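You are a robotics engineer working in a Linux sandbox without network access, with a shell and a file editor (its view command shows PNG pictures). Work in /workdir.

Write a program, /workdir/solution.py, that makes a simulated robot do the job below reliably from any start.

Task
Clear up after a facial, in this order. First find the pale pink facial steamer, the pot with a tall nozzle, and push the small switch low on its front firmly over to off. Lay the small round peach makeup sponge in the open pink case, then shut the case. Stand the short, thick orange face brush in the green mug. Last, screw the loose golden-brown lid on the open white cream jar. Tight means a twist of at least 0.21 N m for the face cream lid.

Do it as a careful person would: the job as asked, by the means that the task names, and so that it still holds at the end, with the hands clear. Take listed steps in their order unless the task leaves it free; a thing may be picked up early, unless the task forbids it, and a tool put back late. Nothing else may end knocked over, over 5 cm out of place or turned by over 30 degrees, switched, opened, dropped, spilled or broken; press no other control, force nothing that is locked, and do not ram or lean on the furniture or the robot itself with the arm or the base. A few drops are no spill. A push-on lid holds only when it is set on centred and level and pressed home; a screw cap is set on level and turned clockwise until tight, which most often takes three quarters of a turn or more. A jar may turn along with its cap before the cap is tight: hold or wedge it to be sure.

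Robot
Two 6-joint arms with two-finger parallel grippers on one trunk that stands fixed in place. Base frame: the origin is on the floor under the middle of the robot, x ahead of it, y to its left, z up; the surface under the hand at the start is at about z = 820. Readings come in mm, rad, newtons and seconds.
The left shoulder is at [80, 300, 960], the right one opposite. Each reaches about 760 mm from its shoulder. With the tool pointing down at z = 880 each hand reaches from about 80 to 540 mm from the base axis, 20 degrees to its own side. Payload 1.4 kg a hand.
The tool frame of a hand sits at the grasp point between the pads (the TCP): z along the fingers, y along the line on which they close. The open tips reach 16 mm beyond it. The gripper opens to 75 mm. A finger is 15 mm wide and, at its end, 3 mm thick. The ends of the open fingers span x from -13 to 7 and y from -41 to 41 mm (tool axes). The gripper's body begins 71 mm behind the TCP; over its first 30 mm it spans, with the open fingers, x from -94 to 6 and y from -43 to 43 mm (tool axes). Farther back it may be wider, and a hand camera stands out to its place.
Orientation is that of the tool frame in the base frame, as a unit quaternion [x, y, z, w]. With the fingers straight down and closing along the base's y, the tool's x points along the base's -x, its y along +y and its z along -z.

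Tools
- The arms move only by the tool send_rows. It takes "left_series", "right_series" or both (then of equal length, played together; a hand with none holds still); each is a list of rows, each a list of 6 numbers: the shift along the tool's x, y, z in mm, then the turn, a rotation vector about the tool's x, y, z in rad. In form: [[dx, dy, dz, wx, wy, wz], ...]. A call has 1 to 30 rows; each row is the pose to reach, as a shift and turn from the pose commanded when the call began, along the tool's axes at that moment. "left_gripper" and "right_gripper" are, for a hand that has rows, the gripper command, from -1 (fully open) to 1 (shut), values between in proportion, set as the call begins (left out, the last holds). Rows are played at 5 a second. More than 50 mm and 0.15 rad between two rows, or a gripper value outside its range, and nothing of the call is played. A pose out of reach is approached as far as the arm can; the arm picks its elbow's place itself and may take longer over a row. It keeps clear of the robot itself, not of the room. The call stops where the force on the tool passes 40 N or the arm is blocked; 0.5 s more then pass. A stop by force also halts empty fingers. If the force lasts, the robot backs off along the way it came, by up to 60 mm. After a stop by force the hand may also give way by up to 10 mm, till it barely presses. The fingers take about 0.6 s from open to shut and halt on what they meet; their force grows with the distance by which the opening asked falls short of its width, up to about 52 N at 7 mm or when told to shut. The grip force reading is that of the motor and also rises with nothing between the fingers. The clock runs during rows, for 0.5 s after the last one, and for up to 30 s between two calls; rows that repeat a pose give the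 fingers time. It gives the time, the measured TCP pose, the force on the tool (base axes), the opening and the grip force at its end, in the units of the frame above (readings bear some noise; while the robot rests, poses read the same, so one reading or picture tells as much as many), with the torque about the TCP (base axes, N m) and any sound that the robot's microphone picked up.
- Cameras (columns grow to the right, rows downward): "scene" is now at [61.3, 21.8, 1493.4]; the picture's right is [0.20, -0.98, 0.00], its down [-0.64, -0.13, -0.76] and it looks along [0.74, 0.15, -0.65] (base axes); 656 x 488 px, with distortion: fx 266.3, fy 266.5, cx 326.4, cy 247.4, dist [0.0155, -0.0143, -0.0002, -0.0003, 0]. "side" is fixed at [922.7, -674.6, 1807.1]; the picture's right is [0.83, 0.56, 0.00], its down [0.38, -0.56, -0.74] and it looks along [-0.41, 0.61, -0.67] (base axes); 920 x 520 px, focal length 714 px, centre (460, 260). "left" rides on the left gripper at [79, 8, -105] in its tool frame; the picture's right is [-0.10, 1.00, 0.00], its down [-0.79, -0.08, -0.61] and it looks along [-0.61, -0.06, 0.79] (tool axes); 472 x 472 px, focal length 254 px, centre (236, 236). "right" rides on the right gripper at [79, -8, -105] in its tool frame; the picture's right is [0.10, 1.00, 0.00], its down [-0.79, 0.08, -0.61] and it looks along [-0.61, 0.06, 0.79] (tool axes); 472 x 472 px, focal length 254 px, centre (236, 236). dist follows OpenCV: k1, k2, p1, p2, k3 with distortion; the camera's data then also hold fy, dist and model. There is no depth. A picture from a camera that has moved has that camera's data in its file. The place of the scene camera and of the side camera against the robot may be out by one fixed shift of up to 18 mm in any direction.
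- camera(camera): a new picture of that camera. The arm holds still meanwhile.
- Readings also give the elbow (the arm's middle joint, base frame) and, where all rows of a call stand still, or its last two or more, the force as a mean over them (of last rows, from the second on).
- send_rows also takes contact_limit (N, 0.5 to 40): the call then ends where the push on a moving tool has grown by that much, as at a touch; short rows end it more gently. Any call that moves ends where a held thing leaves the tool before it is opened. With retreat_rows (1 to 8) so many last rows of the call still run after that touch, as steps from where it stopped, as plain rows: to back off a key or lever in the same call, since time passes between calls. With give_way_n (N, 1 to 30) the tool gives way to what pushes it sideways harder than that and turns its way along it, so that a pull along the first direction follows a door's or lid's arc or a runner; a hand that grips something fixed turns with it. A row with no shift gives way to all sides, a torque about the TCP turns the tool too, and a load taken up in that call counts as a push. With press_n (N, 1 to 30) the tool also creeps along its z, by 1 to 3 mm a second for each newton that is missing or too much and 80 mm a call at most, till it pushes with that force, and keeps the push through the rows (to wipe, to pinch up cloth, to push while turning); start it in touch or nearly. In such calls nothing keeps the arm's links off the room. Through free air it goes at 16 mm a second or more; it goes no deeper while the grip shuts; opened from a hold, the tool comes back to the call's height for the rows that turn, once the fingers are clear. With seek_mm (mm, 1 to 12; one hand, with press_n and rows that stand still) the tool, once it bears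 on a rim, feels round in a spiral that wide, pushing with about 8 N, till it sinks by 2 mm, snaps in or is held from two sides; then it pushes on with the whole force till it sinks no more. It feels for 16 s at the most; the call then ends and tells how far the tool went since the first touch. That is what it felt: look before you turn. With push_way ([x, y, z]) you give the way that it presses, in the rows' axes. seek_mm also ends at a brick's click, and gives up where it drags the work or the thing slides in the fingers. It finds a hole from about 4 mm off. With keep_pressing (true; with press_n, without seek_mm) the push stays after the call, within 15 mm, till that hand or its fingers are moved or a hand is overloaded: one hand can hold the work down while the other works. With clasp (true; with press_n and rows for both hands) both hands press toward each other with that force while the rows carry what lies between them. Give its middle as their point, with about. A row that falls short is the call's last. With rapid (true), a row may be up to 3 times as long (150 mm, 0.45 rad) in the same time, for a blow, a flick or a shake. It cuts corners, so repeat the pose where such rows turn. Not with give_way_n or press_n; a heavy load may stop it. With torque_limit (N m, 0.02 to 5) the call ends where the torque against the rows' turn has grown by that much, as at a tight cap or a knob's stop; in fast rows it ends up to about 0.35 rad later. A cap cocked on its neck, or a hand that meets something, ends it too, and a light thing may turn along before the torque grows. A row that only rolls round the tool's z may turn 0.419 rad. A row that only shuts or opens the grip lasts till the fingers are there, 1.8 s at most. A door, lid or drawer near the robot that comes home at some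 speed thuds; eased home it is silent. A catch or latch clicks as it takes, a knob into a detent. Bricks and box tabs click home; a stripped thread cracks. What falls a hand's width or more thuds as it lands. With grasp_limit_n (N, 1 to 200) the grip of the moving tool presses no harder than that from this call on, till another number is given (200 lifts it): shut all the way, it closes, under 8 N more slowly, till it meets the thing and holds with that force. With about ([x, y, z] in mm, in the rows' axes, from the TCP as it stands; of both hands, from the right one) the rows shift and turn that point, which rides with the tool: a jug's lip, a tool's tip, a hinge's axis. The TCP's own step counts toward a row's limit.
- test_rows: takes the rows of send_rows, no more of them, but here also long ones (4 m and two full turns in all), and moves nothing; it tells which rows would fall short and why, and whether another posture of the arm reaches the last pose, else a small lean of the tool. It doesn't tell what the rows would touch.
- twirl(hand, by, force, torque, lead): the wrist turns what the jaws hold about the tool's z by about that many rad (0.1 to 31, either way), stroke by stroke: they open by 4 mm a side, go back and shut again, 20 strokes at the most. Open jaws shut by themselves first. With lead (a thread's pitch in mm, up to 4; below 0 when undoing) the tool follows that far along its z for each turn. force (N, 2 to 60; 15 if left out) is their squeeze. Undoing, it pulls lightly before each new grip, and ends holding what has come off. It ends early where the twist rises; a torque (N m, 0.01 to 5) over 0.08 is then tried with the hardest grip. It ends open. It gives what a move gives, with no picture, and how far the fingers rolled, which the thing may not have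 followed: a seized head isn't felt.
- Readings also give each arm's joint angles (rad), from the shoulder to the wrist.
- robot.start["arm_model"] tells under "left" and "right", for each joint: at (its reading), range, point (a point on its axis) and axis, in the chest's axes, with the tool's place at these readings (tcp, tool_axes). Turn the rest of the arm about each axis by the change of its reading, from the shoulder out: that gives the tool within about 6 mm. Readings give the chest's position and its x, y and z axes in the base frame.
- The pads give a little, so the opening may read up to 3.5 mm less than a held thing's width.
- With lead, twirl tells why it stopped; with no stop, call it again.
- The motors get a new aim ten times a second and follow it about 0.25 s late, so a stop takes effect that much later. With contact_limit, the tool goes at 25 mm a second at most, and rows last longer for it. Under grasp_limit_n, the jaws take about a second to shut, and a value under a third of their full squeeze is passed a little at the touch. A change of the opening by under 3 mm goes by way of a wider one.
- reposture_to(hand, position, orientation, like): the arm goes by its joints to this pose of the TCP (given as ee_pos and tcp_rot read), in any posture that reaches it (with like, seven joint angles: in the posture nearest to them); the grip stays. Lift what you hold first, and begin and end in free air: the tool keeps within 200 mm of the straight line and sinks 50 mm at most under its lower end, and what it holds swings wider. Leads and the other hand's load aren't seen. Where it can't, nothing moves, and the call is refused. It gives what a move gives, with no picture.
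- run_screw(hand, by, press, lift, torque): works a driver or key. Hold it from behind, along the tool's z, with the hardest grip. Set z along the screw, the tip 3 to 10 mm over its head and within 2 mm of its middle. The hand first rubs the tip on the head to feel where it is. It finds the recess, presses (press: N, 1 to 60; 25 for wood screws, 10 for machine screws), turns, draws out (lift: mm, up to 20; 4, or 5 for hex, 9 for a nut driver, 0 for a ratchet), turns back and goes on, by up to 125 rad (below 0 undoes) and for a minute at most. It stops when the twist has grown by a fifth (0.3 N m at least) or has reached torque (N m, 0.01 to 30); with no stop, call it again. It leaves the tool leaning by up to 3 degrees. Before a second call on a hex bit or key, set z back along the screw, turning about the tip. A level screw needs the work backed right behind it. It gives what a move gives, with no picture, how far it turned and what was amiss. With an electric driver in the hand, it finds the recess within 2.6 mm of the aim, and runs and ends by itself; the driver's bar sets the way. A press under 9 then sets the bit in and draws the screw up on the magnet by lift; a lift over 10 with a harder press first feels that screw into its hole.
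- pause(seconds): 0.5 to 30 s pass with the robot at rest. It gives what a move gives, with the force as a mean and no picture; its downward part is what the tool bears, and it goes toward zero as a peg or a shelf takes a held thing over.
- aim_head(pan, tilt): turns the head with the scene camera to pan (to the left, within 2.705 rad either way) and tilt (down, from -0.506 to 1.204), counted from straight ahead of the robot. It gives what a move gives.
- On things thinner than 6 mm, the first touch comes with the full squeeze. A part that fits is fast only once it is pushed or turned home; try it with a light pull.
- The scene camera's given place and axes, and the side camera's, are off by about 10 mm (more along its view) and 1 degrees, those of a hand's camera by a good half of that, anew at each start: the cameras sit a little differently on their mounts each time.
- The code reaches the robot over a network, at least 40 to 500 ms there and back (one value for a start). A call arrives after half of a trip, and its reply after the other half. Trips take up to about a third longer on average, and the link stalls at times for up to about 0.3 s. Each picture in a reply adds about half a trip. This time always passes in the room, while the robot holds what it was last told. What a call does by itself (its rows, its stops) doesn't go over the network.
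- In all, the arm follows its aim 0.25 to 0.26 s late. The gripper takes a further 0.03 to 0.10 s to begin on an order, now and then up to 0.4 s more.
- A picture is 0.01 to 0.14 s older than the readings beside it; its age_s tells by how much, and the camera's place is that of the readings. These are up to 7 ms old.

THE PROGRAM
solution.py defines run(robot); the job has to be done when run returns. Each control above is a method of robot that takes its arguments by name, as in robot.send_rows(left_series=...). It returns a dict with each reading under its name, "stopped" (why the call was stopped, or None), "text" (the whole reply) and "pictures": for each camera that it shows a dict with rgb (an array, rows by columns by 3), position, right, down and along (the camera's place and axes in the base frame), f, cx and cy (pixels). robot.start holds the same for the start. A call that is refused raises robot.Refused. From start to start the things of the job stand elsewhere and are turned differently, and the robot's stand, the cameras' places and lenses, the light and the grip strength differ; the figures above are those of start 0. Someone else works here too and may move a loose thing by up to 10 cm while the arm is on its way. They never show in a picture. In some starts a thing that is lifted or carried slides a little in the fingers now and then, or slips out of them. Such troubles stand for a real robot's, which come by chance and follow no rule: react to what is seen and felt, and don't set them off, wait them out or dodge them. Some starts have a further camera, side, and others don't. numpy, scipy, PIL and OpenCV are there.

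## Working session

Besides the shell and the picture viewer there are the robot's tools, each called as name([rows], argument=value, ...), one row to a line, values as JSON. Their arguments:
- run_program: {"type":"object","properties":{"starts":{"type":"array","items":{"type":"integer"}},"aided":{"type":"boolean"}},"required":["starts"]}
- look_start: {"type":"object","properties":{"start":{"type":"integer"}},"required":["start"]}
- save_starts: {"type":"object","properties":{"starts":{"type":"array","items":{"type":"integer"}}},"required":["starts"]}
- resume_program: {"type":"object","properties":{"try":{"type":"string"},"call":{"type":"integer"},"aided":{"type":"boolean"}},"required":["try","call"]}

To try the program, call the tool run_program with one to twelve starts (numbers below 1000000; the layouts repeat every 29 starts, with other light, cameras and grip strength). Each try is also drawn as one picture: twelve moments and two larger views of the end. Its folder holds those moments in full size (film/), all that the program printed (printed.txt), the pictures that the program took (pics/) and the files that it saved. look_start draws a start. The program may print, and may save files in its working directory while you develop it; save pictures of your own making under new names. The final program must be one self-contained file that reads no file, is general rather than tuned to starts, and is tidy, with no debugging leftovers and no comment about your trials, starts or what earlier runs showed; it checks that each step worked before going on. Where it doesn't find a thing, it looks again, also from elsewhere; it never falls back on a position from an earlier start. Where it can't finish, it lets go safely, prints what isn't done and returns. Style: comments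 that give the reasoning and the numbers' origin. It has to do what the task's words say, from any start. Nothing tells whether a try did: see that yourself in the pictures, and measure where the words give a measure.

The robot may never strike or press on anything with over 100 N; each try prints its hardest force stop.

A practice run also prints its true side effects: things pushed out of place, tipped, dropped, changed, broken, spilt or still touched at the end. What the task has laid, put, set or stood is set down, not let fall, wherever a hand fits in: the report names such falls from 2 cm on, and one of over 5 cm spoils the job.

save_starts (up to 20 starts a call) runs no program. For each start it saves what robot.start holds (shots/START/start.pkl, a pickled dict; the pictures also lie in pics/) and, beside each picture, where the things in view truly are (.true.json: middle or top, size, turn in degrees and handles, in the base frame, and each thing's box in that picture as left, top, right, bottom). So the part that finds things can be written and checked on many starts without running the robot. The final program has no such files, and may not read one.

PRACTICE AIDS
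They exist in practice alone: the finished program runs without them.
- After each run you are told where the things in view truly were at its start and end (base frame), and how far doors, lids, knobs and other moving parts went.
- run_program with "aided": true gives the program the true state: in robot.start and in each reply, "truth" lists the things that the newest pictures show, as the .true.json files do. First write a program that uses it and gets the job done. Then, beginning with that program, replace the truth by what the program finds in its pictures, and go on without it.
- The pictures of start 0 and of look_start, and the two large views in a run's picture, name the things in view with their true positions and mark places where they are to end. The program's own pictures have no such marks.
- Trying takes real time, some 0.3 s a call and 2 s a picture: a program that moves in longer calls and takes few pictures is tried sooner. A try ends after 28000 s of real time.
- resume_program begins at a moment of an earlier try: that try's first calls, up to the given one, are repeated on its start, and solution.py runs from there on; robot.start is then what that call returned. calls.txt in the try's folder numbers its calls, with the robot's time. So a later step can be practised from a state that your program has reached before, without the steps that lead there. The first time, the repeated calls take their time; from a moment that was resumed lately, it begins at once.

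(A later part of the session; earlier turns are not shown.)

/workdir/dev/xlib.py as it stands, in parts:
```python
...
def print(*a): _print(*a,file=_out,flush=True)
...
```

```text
truly, parts that move: steamer switch turns from -9 (shut) to 9 (open) degrees: 9 at the start, -9 to 9 on the way, -9 at the end; travel soap case lid turns from 0 (shut) to 140 (open) degrees: 100 at the start, 0.1 to 100 on the way, 0.1 at the end; hand soap pump slides from 0 (shut) to 12 (open) mm: -0 at the start, -0 to -0 on the way, -0 at the end; left bench drawer slides from 0 (shut) to 400 (open) mm: 0 at the start, 0 to 0 on the way, 0 at the end; ultrasonic start key slides from 0 (shut) to 3 (open) mm: -0 at the start, -0 to -0 on the way, -0 at the end; middle bench drawer slides from 0 (shut) to 400 (open) mm: 0 at the start, 0 to 0 on the way, 0 at the end; steamer nozzle turns from 0 (shut) to 45 (open) degrees: -0 at the start, -0 to -0 on the way, -0 at the end; UV start key slides from 0 (shut) to 3 (open) mm: -0 at the start, -0 to -0 on the way, -0 at the end
All done.

start 307: the program ran to its end; ended at 391 s after 204 calls; force stops 0; side effects: none; picture: runs/042_start307/film.png
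truly, at the start (base frame, mm): steamer switch middle [726.0, 165.0, 836.0], turned to 9.0 degrees (shut -9.0, open 9.0); makeup sponge middle [610.0, 30.0, 834.0]; travel soap case top [427.0, -85.0, 823.0], turned -81.0 degrees; travel soap case lid middle [467.0, -79.0, 892.0], turned to 100.0 degrees (shut 0.0, open 140.0); silicone face brush middle [421.0, 385.0, 879.0], turned -37.0 degrees; mint mug top [433.0, 535.0, 824.0], turned 43.0 degrees; face cream jar middle [564.0, 126.0, 843.0], turned -99.0 degrees; electric toothbrush middle [419.0, -380.0, 840.0], turned -90.0 degrees; mouthwash bottle middle [450.0, -450.0, 904.0], turned -90.0 degrees; mouthwash cap middle [450.0, -450.0, 982.0], turned -90.0 degrees; electric toothbrush middle [429.0, -495.0, 840.0], turned -90.0 degrees; travel soap case middle [427.0, -85.0, 838.0], turned -81.0 degrees; face cream lid middle [470.0, 90.0, 826.0], turned -90.0 degrees; tooth mug middle [444.0, 546.0, 869.0], turned 43.0 degrees; nail polish cap middle [650.0, -200.0, 858.0], turned -90.0 degrees; nail polish bottle middle [650.0, -200.0, 837.0], turned -90.0 degrees
truly, at the end (base frame, mm): steamer switch middle [726.0, 165.0, 836.0], turned to -9.0 degrees (shut -9.0, open 9.0); makeup sponge middle [428.0, -84.0, 838.0]; travel soap case top [426.0, -85.0, 823.0], turned -81.0 degrees; travel soap case lid middle [425.0, -85.0, 859.0], turned to -0.0 degrees (shut 0.0, open 140.0); silicone face brush middle [435.0, 537.0, 883.0], turned -17.0 degrees; face cream jar middle [558.0, 123.0, 843.0], turned -102.0 degrees; face cream lid middle [558.0, 123.0, 864.0], turned 129.0 degrees; travel soap case middle [426.0, -85.0, 838.0], turned -81.0 degrees; facial steamer middle [814.0, 160.0, 927.0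], turned -90.0 degrees; comb middle [765.0, 310.0, 822.0], turned -82.0 degrees; gel nail tip middle [740.0, -107.0, 849.0], turned -90.0 degrees; folded glasses middle [650.0, 420.0, 841.0], turned -85.0 degrees; gel nail tip middle [740.0, -126.0, 849.0], turned -90.0 degrees; steamer nozzle middle [856.0, 160.0, 1056.0], turned to -0.0 degrees (shut 0.0, open 45.0); gel nail tip middle [740.0, -145.0, 849.0], turned -90.0 degrees; nail polish cap middle [650.0, -200.0, 858.0], turned -90.0 degrees
truly, parts that move: steamer switch turns from -9 (shut) to 9 (open) degrees: 9 at the start, -9 to 9 on the way, -9 at the end; travel soap case lid turns from 0 (shut) to 140 (open) degrees: 100 at the start, -0 to 100 on the way, -0 at the end; hand soap pump slides from 0 (shut) to 12 (open) mm: -0 at the start, -0 to -0 on the way, -0 at the end; left bench drawer slides from 0 (shut) to 400 (open) mm: 0 at the start, 0 to 0 on the way, 0 at the end; steamer nozzle turns from 0 (shut) to 45 (open) degrees: -0 at the start, -0 to -0 on the way, -0 at the end; middle bench drawer slides from 0 (shut) to 400 (open) mm: 0 at the start, 0 to 0 on the way, 0 at the end; UV start key slides from 0 (shut) to 3 (open) mm: -0 at the start, -0 to -0 on the way, -0 at the end; ultrasonic start key slides from 0 (shut) to 3 (open) mm: -0 at the start, -0 to -0 on the way, -0 at the end
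All done.

start 308: the program ran to its end; ended at 400 s after 219 calls; force stops 0; side effects: none; picture: runs/042_start308/film.png
truly, at the start (base frame, mm): steamer switch middle [726.0, 165.0, 836.0], turned to 9.0 degrees (shut -9.0, open 9.0); makeup sponge middle [610.0, 30.0, 834.0]; travel soap case top [516.0, -146.0, 823.0], turned -121.0 degrees; travel soap case lid middle [551.0, -167.0, 892.0], turned to 100.0 degrees (shut 0.0, open 140.0); silicone face brush middle [545.0, 227.0, 879.0], turned -44.0 degrees; mint mug top [422.0, 460.0, 824.0], turned -5.0 degrees; face cream jar middle [489.0, 348.0, 843.0], turned 101.0 degrees; electric toothbrush middle [419.0, -380.0, 840.0], turned -90.0 degrees; mouthwash bottle middle [450.0, -450.0, 904.0], turned -90.0 degrees; tooth mug middle [438.0, 459.0, 869.0], turned -5.0 degrees; mouthwash cap middle [450.0, -450.0, 982.0], turned -90.0 degrees; travel soap case middle [516.0, -146.0, 838.0], turned -121.0 degrees; electric toothbrush middle [429.0, -495.0, 840.0], turned -90.0 degrees; face cream lid middle [470.0, 90.0, 826.0], turned -90.0 degrees; folded glasses middle [650.0, 420.0, 841.0], turned -85.0 degrees; nail polish cap middle [650.0, -200.0, 858.0], turned -90.0 degrees
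truly, at the end (base frame, mm): steamer switch middle [726.0, 165.0, 836.0], turned to -9.0 degrees (shut -9.0, open 9.0); makeup sponge middle [512.0, -144.0, 838.0]; travel soap case top [514.0, -145.0, 823.0], turned -121.0 degrees; travel soap case lid middle [514.0, -144.0, 859.0], turned to -0.0 degrees (shut 0.0, open 140.0); silicone face brush middle [421.0, 460.0, 883.0], turned -4.0 degrees; mint mug top [422.0, 460.0, 824.0], turned -5.0 degrees; face cream jar middle [485.0, 342.0, 843.0], turned 80.0 degrees; face cream lid middle [485.0, 342.0, 864.0], turned 79.0 degrees; tooth mug middle [438.0, 459.0, 869.0], turned -5.0 degrees; folded glasses middle [650.0, 420.0, 841.0], turned -85.0 degrees; left bench drawer middle [560.0, 396.0, 669.0], slid to 0.0 (shut 0.0, open 400.0); comb middle [765.0, 310.0, 822.0], turned -82.0 degrees; jade bangle middle [755.0, 440.0, 825.0], turned -90.0 degrees; water jug middle [682.0, 586.0, 895.0], turned -120.0 degrees; UV start key middle [842.0, 305.0, 865.0], slid to -0.0 (shut 0.0, open 3.0); mouthwash cap middle [450.0, -450.0, 982.0], turned -90.0 degrees
truly, parts that move: steamer switch turns from -9 (shut) to 9 (open) degrees: 9 at the start, -9 to 9 on the way, -9 at the end; travel soap case lid turns from 0 (shut) to 140 (open) degrees: 100 at the start, -0 to 100 on the way, -0 at the end; hand soap pump slides from 0 (shut) to 12 (open) mm: -0 at the start, -0 to -0 on the way, -0 at the end; left bench drawer slides from 0 (shut) to 400 (open) mm: 0 at the start, 0 to 0 on the way, 0 at the end; UV start key slides from 0 (shut) to 3 (open) mm: -0 at the start, -0 to -0 on the way, -0 at the end; steamer nozzle turns from 0 (shut) to 45 (open) degrees: -0 at the start, -0 to -0 on the way, -0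 at the end; middle bench drawer slides from 0 (shut) to 400 (open) mm: 0 at the start, 0 to 0 on the way, 0 at the end
All done.

start 309: the program ran to its end; ended at 346 s after 195 calls; force stops 0; side effects: none; picture: runs/042_start309/film.png
truly, at the start (base frame, mm): steamer switch middle [726.0, 165.0, 836.0], turned to 9.0 degrees (shut -9.0, open 9.0); makeup sponge middle [610.0, 30.0, 834.0]; travel soap case top [538.0, -119.0, 823.0], turned -131.0 degrees; travel soap case lid middle [569.0, -146.0, 892.0], turned to 100.0 degrees (shut 0.0, open 140.0); silicone face brush middle [477.0, 322.0, 879.0], turned -87.0 degrees; mint mug top [448.0, 498.0, 824.0], turned -150.0 degrees; face cream jar middle [382.0, 226.0, 843.0], turned 120.0 degrees; electric toothbrush middle [419.0, -380.0, 840.0], turned -90.0 degrees; mouthwash bottle middle [450.0, -450.0, 904.0], turned -90.0 degrees; mouthwash cap middle [450.0, -450.0, 982.0], turned -90.0 degrees; tooth mug middle [434.0, 490.0, 869.0], turned -150.0 degrees; electric toothbrush middle [429.0, -495.0, 840.0], turned -90.0 degrees; face cream lid middle [470.0, 90.0, 826.0], turned -90.0 degrees; travel soap case middle [538.0, -119.0, 838.0], turned -131.0 degrees; nail polish cap middle [650.0, -200.0, 858.0], turned -90.0 degrees; nail polish bottle middle [650.0, -200.0, 837.0], turned -90.0 degrees
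truly, at the end (base frame, mm): steamer switch middle [726.0, 165.0, 836.0], turned to -9.0 degrees (shut -9.0, open 9.0); makeup sponge middle [537.0, -120.0, 838.0]; travel soap case top [536.0, -118.0, 823.0], turned -132.0 degrees; travel soap case lid middle [536.0, -118.0, 859.0], turned to 0.1 degrees (shut 0.0, open 140.0); silicone face brush middle [448.0, 500.0, 883.0], turned -57.0 degrees; mint mug top [448.0, 498.0, 824.0], turned -150.0 degrees; face cream jar middle [384.0, 218.0, 843.0], turned 125.0 degrees; face cream lid middle [384.0, 218.0, 864.0], turned 119.0 degrees; tooth mug middle [434.0, 490.0, 869.0], turned -150.0 degrees; folded glasses middle [650.0, 420.0, 841.0], turned -85.0 degrees; left bench drawer middle [560.0, 396.0, 669.0], slid to 0.0 (shut 0.0, open 400.0); mouthwash cap middle [450.0, -450.0, 982.0], turned -90.0 degrees; travel soap case middle [536.0, -118.0, 838.0], turned -132.0 degrees; mouthwash bottle middle [450.0, -450.0, 904.0], turned -90.0 degrees; toothbrush middle [450.0, -651.0, 827.0], turned -90.0 degrees; comb middle [765.0, 310.0, 822.0], turned -82.0 degrees
truly, parts that move: steamer switch turns from -9 (shut) to 9 (open) degrees: 9 at the start, -9 to 9 on the way, -9 at the end; travel soap case lid turns from 0 (shut) to 140 (open) degrees: 100 at the start, 0.1 to 100 on the way, 0.1 at the end; left bench drawer slides from 0 (shut) to 400 (open) mm: 0 at the start, 0 to 0 on the way, 0 at the end; middle bench drawer slides from 0 (shut) to 400 (open) mm: 0 at the start, 0 to 0 on the way, 0 at the end; steamer nozzle turns from 0 (shut) to 45 (open) degrees: -0 at the start, -0 to -0 on the way, -0 at the end; UV start key slides from 0 (shut) to 3 (open) mm: -0 at the start, -0 to -0 on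 the way, -0 at the end; ultrasonic start key slides from 0 (shut) to 3 (open) mm: -0 at the start, -0 to -0 on the way, -0 at the end
All done.

start 310: the program ran to its end; ended at 409 s after 223 calls; force stops 0; side effects: none; picture: runs/042_start310/film.png
truly, at the start (base frame, mm): steamer switch middle [726.0, 165.0, 836.0], turned to 9.0 degrees (shut -9.0, open 9.0); makeup sponge middle [610.0, 30.0, 834.0]; travel soap case top [436.0, -146.0, 823.0], turned 149.0 degrees; travel soap case lid middle [415.0, -181.0, 892.0], turned to 100.0 degrees (shut 0.0, open 140.0); silicone face brush middle [473.0, 306.0, 879.0], turned -63.0 degrees; mint mug top [459.0, 448.0, 824.0], turned -14.0 degrees; face cream jar middle [599.0, 156.0, 843.0], turned 158.0 degrees; electric toothbrush middle [419.0, -380.0, 840.0], turned -90.0 degrees; tooth mug middle [474.0, 444.0, 869.0], turned -14.0 degrees; mouthwash bottle middle [450.0, -450.0, 904.0], turned -90.0 degrees; travel soap case middle [436.0, -146.0, 838.0], turned 149.0 degrees; mouthwash cap middle [450.0, -450.0, 982.0], turned -90.0 degrees; electric toothbrush middle [429.0, -495.0, 840.0], turned -90.0 degrees; face cream lid middle [470.0, 90.0, 826.0], turned -90.0 degrees; nail polish cap middle [650.0, -200.0, 858.0], turned -90.0 degrees; folded glasses middle [650.0, 420.0, 841.0], turned -85.0 degrees
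truly, at the end (base frame, mm): steamer switch middle [726.0, 165.0, 836.0], turned to -9.0 degrees (shut -9.0, open 9.0); makeup sponge middle [436.0, -146.0, 838.0]; travel soap case top [438.0, -143.0, 823.0], turned 148.0 degrees; travel soap case lid middle [438.0, -143.0, 859.0], turned to -0.0 degrees (shut 0.0, open 140.0); silicone face brush middle [460.0, 450.0, 883.0], turned -23.0 degrees; face cream jar middle [596.0, 157.0, 843.0], turned 173.0 degrees; face cream lid middle [596.0, 157.0, 864.0], turned 154.0 degrees; comb middle [765.0, 310.0, 822.0], turned -82.0 degrees; facial steamer middle [814.0, 160.0, 927.0], turned -90.0 degrees; folded glasses middle [650.0, 420.0, 841.0], turned -85.0 degrees; UV start key middle [842.0, 305.0, 865.0], slid to -0.0 (shut 0.0, open 3.0); tooth mug middle [474.0, 444.0, 869.0], turned -14.0 degrees; steamer nozzle middle [856.0, 160.0, 1056.0], turned to -0.0 degrees (shut 0.0, open 45.0); gel nail tip middle [740.0, -107.0, 849.0], turned -90.0 degrees; gel nail tip middle [740.0, -126.0, 849.0], turned -90.0 degrees; left bench drawer middle [560.0, 396.0, 669.0], slid to 0.0 (shut 0.0, open 400.0)
truly, parts that move: steamer switch turns from -9 (shut) to 9 (open) degrees: 9 at the start, -9 to 9 on the way, -9 at the end; travel soap case lid turns from 0 (shut) to 140 (open) degrees: 100 at the start, -0 to 100 on the way, -0 at the end; hand soap pump slides from 0 (shut) to 12 (open) mm: -0 at the start, -0 to -0 on the way, -0 at the end; left bench drawer slides from 0 (shut) to 400 (open) mm: 0 at the start, 0 to 0 on the way, 0 at the end; steamer nozzle turns from 0 (shut) to 45 (open) degrees: -0 at the start, -0 to -0 on the way, -0 at the end; UV start key slides from 0 (shut) to 3 (open)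 mm: -0 at the start, -0 to -0 on the way, -0 at the end; middle bench drawer slides from 0 (shut) to 400 (open) mm: 0 at the start, 0 to 0 on the way, 0 at the end; UV steriliser lid turns from 0 (shut) to 100 (open) degrees: -0 at the start, -0 to -0 on the way, -0 at the end
All done.

start 311: the program ran to its end; ended at 510 s after 234 calls; force stops 0; side effects: none; picture: runs/042_start311/film.png
truly, at the start (base frame, mm): steamer switch middle [726.0, 165.0, 836.0], turned to 9.0 degrees (shut -9.0, open 9.0); makeup sponge middle [610.0, 30.0, 834.0]; travel soap case top [608.0, -79.0, 823.0], turned -140.0 degrees; travel soap case lid middle [634.0, -110.0, 892.0], turned to 100.0 degrees (shut 0.0, open 140.0); silicone face brush middle [553.0, 193.0, 879.0], turned 16.0 degrees; mint mug top [540.0, 557.0, 824.0], turned -162.0 degrees; face cream jar middle [426.0, 186.0, 843.0], turned 92.0 degrees; electric toothbrush middle [419.0, -380.0, 840.0], turned -90.0 degrees; mouthwash bottle middle [450.0, -450.0, 904.0], turned -90.0 degrees; electric toothbrush middle [429.0, -495.0, 840.0], turned -90.0 degrees; face cream lid middle [470.0, 90.0, 826.0], turned -90.0 degrees; folded glasses middle [650.0, 420.0, 841.0], turned -85.0 degrees; nail polish cap middle [650.0, -200.0, 858.0], turned -90.0 degrees; nail polish bottle middle [650.0, -200.0, 837.0], turned -90.0 degrees; left bench drawer middle [560.0, 396.0, 669.0], slid to 0.0 (shut 0.0, open 400.0); tooth mug middle [525.0, 552.0, 869.0], turned -162.0 degrees
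truly, at the end (base frame, mm): steamer switch middle [726.0, 165.0, 836.0], turned to -9.0 degrees (shut -9.0, open 9.0); makeup sponge middle [609.0, -81.0, 838.0]; travel soap case top [607.0, -78.0, 823.0], turned -141.0 degrees; travel soap case lid middle [607.0, -78.0, 859.0], turned to -0.0 degrees (shut 0.0, open 140.0); silicone face brush middle [536.0, 556.0, 883.0], turned 66.0 degrees; mint mug top [540.0, 557.0, 824.0], turned -162.0 degrees; face cream jar middle [424.0, 187.0, 843.0], turned 101.0 degrees; face cream lid middle [424.0, 187.0, 864.0], turned 109.0 degrees; folded glasses middle [650.0, 420.0, 841.0], turned -85.0 degrees; travel soap case middle [607.0, -78.0, 838.0], turned -141.0 degrees; left bench drawer middle [560.0, 396.0, 669.0], slid to 0.0 (shut 0.0, open 400.0); comb middle [765.0, 310.0, 822.0], turned -82.0 degrees; tooth mug middle [525.0, 552.0, 869.0], turned -162.0 degrees; facial steamer middle [814.0, 160.0, 927.0], turned -90.0 degrees; mouthwash bottle middle [450.0, -450.0, 904.0], turned -90.0 degrees; jade bangle middle [755.0, 440.0, 825.0], turned -90.0 degrees
truly, parts that move: steamer switch turns from -9 (shut) to 9 (open) degrees: 9 at the start, -9 to 9 on the way, -9 at the end; travel soap case lid turns from 0 (shut) to 140 (open) degrees: 100 at the start, -0 to 100 on the way, -0 at the end; left bench drawer slides from 0 (shut) to 400 (open) mm: 0 at the start, 0 to 0 on the way, 0 at the end; middle bench drawer slides from 0 (shut) to 400 (open) mm: 0 at the start, 0 to 0 on the way, 0 at the end; ultrasonic start key slides from 0 (shut) to 3 (open) mm: -0 at the start, -0 to -0 on the way, -0 at the end; UV start key slides from 0 (shut) to 3 (open) mm: -0 at the start, -0 to -0 on the way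, -0 at the end; steamer nozzle turns from 0 (shut) to 45 (open) degrees: -0 at the start, -0 to -0 on the way, -0 at the end; ultrasonic cleaner lid turns from 0 (shut) to 100 (open) degrees: -0 at the start, -0 to -0 on the way, -0 at the end
All done.
```

View /workdir/runs/042_start311/film.png

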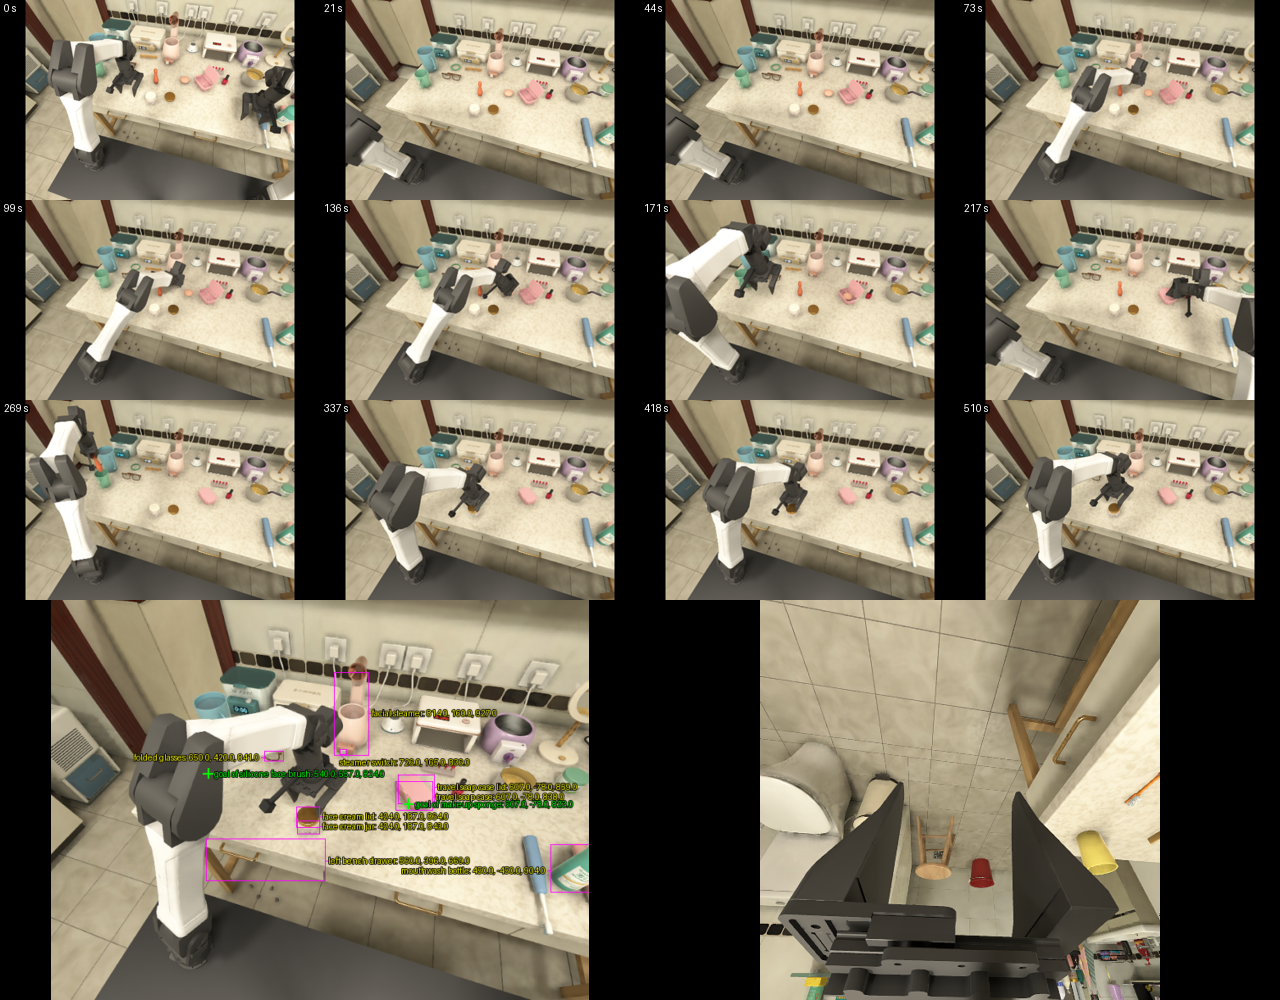

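```bash
cd /workdir && ls runs/042_start311 runs/042_start311/film | head -40; tail -40 runs/042_start311/calls.txt | cut -c1-260; cat dev/sum.py
```

```text
runs/042_start311:
calls.txt
film
film.png
pics
printed.txt
solution.py

runs/042_start311/film:
00_0s.png
01_21s.png
02_44s.png
03_73s.png
04_99s.png
05_136s.png
06_171s.png
07_217s.png
08_269s.png
09_337s.png
10_418s.png
11_510s.png
195 436.6 s send_rows
196 438.7 s send_rows
197 441.3 s send_rows
198 441.8 s camera
199 446.4 s send_rows
200 446.9 s camera
201 449.3 s send_rows
202 450.9 s send_rows
203 452.5 s send_rows
204 454.1 s send_rows
205 454.6 s camera
206 456.7 s send_rows
207 458.3 s send_rows
208 460.0 s send_rows
209 461.6 s send_rows
210 463.3 s send_rows
211 464.9 s send_rows
212 467.0 s send_rows
213 469.7 s send_rows
214 471.5 s send_rows
215 473.7 s send_rows
216 475.9 s send_rows
217 478.4 s send_rows
218 481.2 s send_rows
219 483.2 s send_rows
220 485.9 s send_rows
221 486.4 s camera
222 489.3 s send_rows
223 489.8 s camera
224 492.2 s send_rows
225 492.7 s camera
226 494.9 s send_rows
227 496.6 s send_rows
228 498.2 s send_rows
229 499.8 s send_rows
230 502.2 s send_rows
231 504.2 s send_rows
232 506.2 s send_rows
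233 508.8 s send_rows
234 509.3 s camera
import re,glob,sys,pickle,numpy as np
for d in sorted(sum([glob.glob(f'runs/{p}_*') for p in sys.argv[1:]],[])):
    txt=open(d+'/out.txt').read(); tot=None; last=None
    for l in txt.split('\n'):
        m=re.match(r'#\d+ lid (\S+) .* (\d+)$',l.strip())
        if m and m[1]!='None':
            rel=int(m[2]); tot=0 if tot is None else tot+(last-rel+20)%360-20; last=rel
    ev=[l.strip()[:70] for l in txt.split('\n') if re.search('!!!!!|MOVED|DROPPED|STOPPED s',l)]
    print(d[5:],'turn',tot,'tw',[x[:5] for x in re.findall(r'tighten -> (\S+)',txt)],'cpu',re.findall(r'cpu (\d+)',txt),ev)
```

```bash
cd /workdir && cat > dev/twist.py <<'EOF'
import re,glob,sys,numpy as np
for d in sorted(sum([glob.glob(f'runs/{p}_*') for p in sys.argv[1:]],[])):
    rows=[];tot=None;last=None
    for l in open(d+'/out.txt'):
        m=re.match(r'#\d+ lid (\S+) .* F \[(.*?)\] Tz (\S+) .* (\d+)$',l.strip())
        if m and m[1]!='None':
            rel=int(m[4]); tot=0 if tot is None else tot+(last-rel+20)%360-20; last=rel
            if float(m[1])>25: rows.append((tot,float(m[3]),float(m[2].split()[-1])))
    print(d[5:],' '.join(f'{t}:{z:.2f}' for t,z,f in rows if t>125 and z>0.045), 'F',np.mean([f for t,z,f in rows][-3:]).round(0), 'end',tot)
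EOF
python3 dev/twist.py 039 041
```

```text
039_start218 132:0.05 147:0.08 160:0.16 174:0.36 176:0.40 181:0.34 F 35.0 end 180
039_start219 137:0.12 152:0.12 165:0.24 175:0.36 181:0.44 F 35.0 end 181
039_start220 130:0.06 145:0.10 160:0.13 172:0.28 174:0.30 177:0.34 180:0.38 180:0.36 F 36.0 end 180
039_start221 136:0.11 164:0.16 175:0.26 176:0.27 180:0.33 180:0.37 180:0.37 F 35.0 end 180
039_start222 140:0.08 154:0.10 167:0.27 172:0.30 177:0.29 180:0.39 180:0.38 F 35.0 end 179
039_start223 132:0.10 147:0.07 160:0.17 173:0.35 175:0.34 175:0.36 F 35.0 end 175
039_start224 137:0.10 152:0.07 158:0.23 165:0.33 170:0.31 175:0.37 179:0.35 F 36.0 end 180
039_start225  F nan end None
039_start226 126:0.09 141:0.08 156:0.09 169:0.27 178:0.37 180:0.32 F 35.0 end 180
039_start227 136:0.09 151:0.06 164:0.17 171:0.21 173:0.26 174:0.32 180:0.34 179:0.36 F 36.0 end 179
039_start228 137:0.05 151:0.11 164:0.25 176:0.29 176:0.28 179:0.35 180:0.38 F 36.0 end 179
039_start229 137:0.06 151:0.06 165:0.20 174:0.33 178:0.35 F 36.0 end 178
041_start231 136:0.07 151:0.12 163:0.24 171:0.30 173:0.38 F 34.0 end 173
041_start233 138:0.08 153:0.07 165:0.25 174:0.27 174:0.29 177:0.40 178:0.34 F 34.0 end 177
041_start234 138:0.09 153:0.06 166:0.21 172:0.24 175:0.29 177:0.35 180:0.31 F 35.0 end 180
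041_start235 136:0.06 163:0.18 169:0.15 170:0.16 170:0.17 179:0.38 180:0.36 181:0.24 180:0.38 180:0.34 F 35.0 end 180
041_start238 160:0.11 172:0.23 174:0.29 180:0.30 180:0.31 180:0.33 180:0.05 180:0.36 180:0.26 F 36.0 end 180
041_start239 137:0.09 151:0.06 164:0.20 174:0.31 175:0.37 F 34.0 end 174
041_start240 134:0.11 150:0.11 163:0.21 169:0.35 172:0.33 F 33.0 end 171
041_start242 137:0.11 152:0.08 166:0.26 174:0.39 177:0.36 F 34.0 end 177
041_start243 134:0.11 149:0.06 162:0.17 174:0.32 174:0.29 178:0.30 180:0.35 180:0.34 F 36.0 end 180
041_start244 135:0.08 150:0.05 164:0.18 177:0.31 180:0.30 180:0.33 180:0.05 180:0.38 180:0.36 F 35.0 end 180
041_start245 164:0.09 169:0.29 169:0.26 169:0.27 174:0.40 177:0.35 F 35.0 end 177
041_start254 134:0.11 149:0.09 163:0.22 174:0.35 174:0.35 F 33.0 end 174
numpy/_core/fromnumeric.py:3860: RuntimeWarning: Mean of empty slice.
  return _methods._mean(a, axis=axis, dtype=dtype,
numpy/_core/_methods.py:144: RuntimeWarning: invalid value encountered in scalar divide
  ret = ret.dtype.type(ret / rcount)
```

```bash
cd /workdir && cat > dev/twist2.py <<'EOF'
import re,glob,sys,numpy as np
free=[];along=[];ends=[]
for d in sorted(sum([glob.glob(f'runs/{p}_*') for p in sys.argv[1:]],[])):
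    tot=None;last=None;jl=None;ll=None
    try: f=open(d+'/out.txt')
    except OSError: continue
    for l in f:
        m=re.match(r'#\d+ lid (\S+) .* F \[(.*?)\] Tz (\S+) .* \[\((.*?)\), \((.*?)\)\] (\d+)$',l.strip())
        if m and m[1]!='None':
            rel=int(m[6]); tot=0 if tot is None else tot+(last-rel+20)%360-20; last=rel
            ly=int(m[4].split(',')[3]); jy=int(m[5].split(',')[3])
            if float(m[1])>25 and ll is not None:
                dl=(ll-ly+180)%360-180; dj=(jl-jy+180)%360-180
                if dl>8:
                    if tot<=153: free.append(float(m[3]))
                    elif dj>=7: along.append((float(m[3]),tot,d[5:]))
            ll,jl=ly,jy
free=np.array(free); a=np.array([x[0] for x in along])
print('free',len(free),np.percentile(free,[0,5,50,90,95,99,100]).round(3))
print('along',len(a),np.percentile(a,[0,2,5,10,50,95,100]).round(3))
print(sorted(along)[:12])
EOF
python3 dev/twist2.py 024 025 026 038 039 040 041; python3 dev/sum.py 024 025 026 2>/dev/null | cut -c1-70
```

```text
free 178 [0.    0.02  0.075 0.11  0.12  0.13  0.13 ]
along 148 [0.02  0.149 0.17  0.23  0.33  0.387 0.44 ]
[(0.02, 171, '041_start235'), (0.13, 172, '026_start206'), (0.14, 171, '026_start206'), (0.15, 165, '038_start214'), (0.15, 169, '041_start235'), (0.16, 170, '041_start235'), (0.17, 170, '041_start235'), (0.17, 172, '026_start206'), (0.17, 175, '024_start71'), (0.2, 175, '024_start71'), (0.21, 171, '039_start227'), (0.21, 172, '026_start204')]
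024_start19 turn 180 tw ['0.28'] cpu ['12'] []
024_start45 turn 173 tw ['0.3'] cpu ['17'] []
024_start71 turn 180 tw ['0.334'] cpu ['18'] ["DROPPED ['jar']"]
024_start72 turn 177 tw ['0.290'] cpu ['22'] []
024_start75 turn 180 tw ['0.175', '0.305'] cpu ['18'] ["!!!!! #199 Tro
024_start76 turn 180 tw ['0.27'] cpu ['16'] []
025_start109 turn 175 tw ['0.355'] cpu ['22'] []
025_start23 turn 180 tw ['0.300'] cpu ['23'] []
025_start78 turn 176 tw ['0.285'] cpu ['24'] ["DROPPED ['switch']", "D
025_start79 turn 180 tw ['0.28'] cpu ['17'] []
025_start82 turn 181 tw ['0.290'] cpu ['13'] ["DROPPED ['jar']"]
025_start83 turn 179 tw ['0.285'] cpu ['19'] []
025_start84 turn 179 tw ['0.300'] cpu ['16'] ["MOVED ['jar']"]
025_start88 turn 180 tw ['0.275'] cpu ['32'] []
026_start200 turn 180 tw ['0.325'] cpu ['14'] ["DROPPED ['jar']"]
026_start201 turn 180 tw ['0.3'] cpu ['18'] []
026_start202 turn 181 tw ['0.315'] cpu ['21'] ["DROPPED ['mug']", "MOV
026_start203 turn 179 tw ['0.339'] cpu ['16'] ["DROPPED ['jar']"]
026_start204 turn 180 tw ['0.300'] cpu ['31'] ["MOVED ['jar']"]
026_start205 turn 180 tw ['0.3'] cpu ['18'] []
026_start206 turn 181 tw ['0.305'] cpu ['20'] []
026_start207 turn 177 tw ['0.275'] cpu ['19'] []
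026_start208 turn 180 tw ['0.31'] cpu ['14'] []
026_start209 turn 180 tw ['0.305'] cpu ['17'] ["DROPPED ['jar']"]
026_start210 turn 176 tw ['0.305'] cpu ['17'] []
026_start211 turn 174 tw ['0.334'] cpu ['15'] []
```

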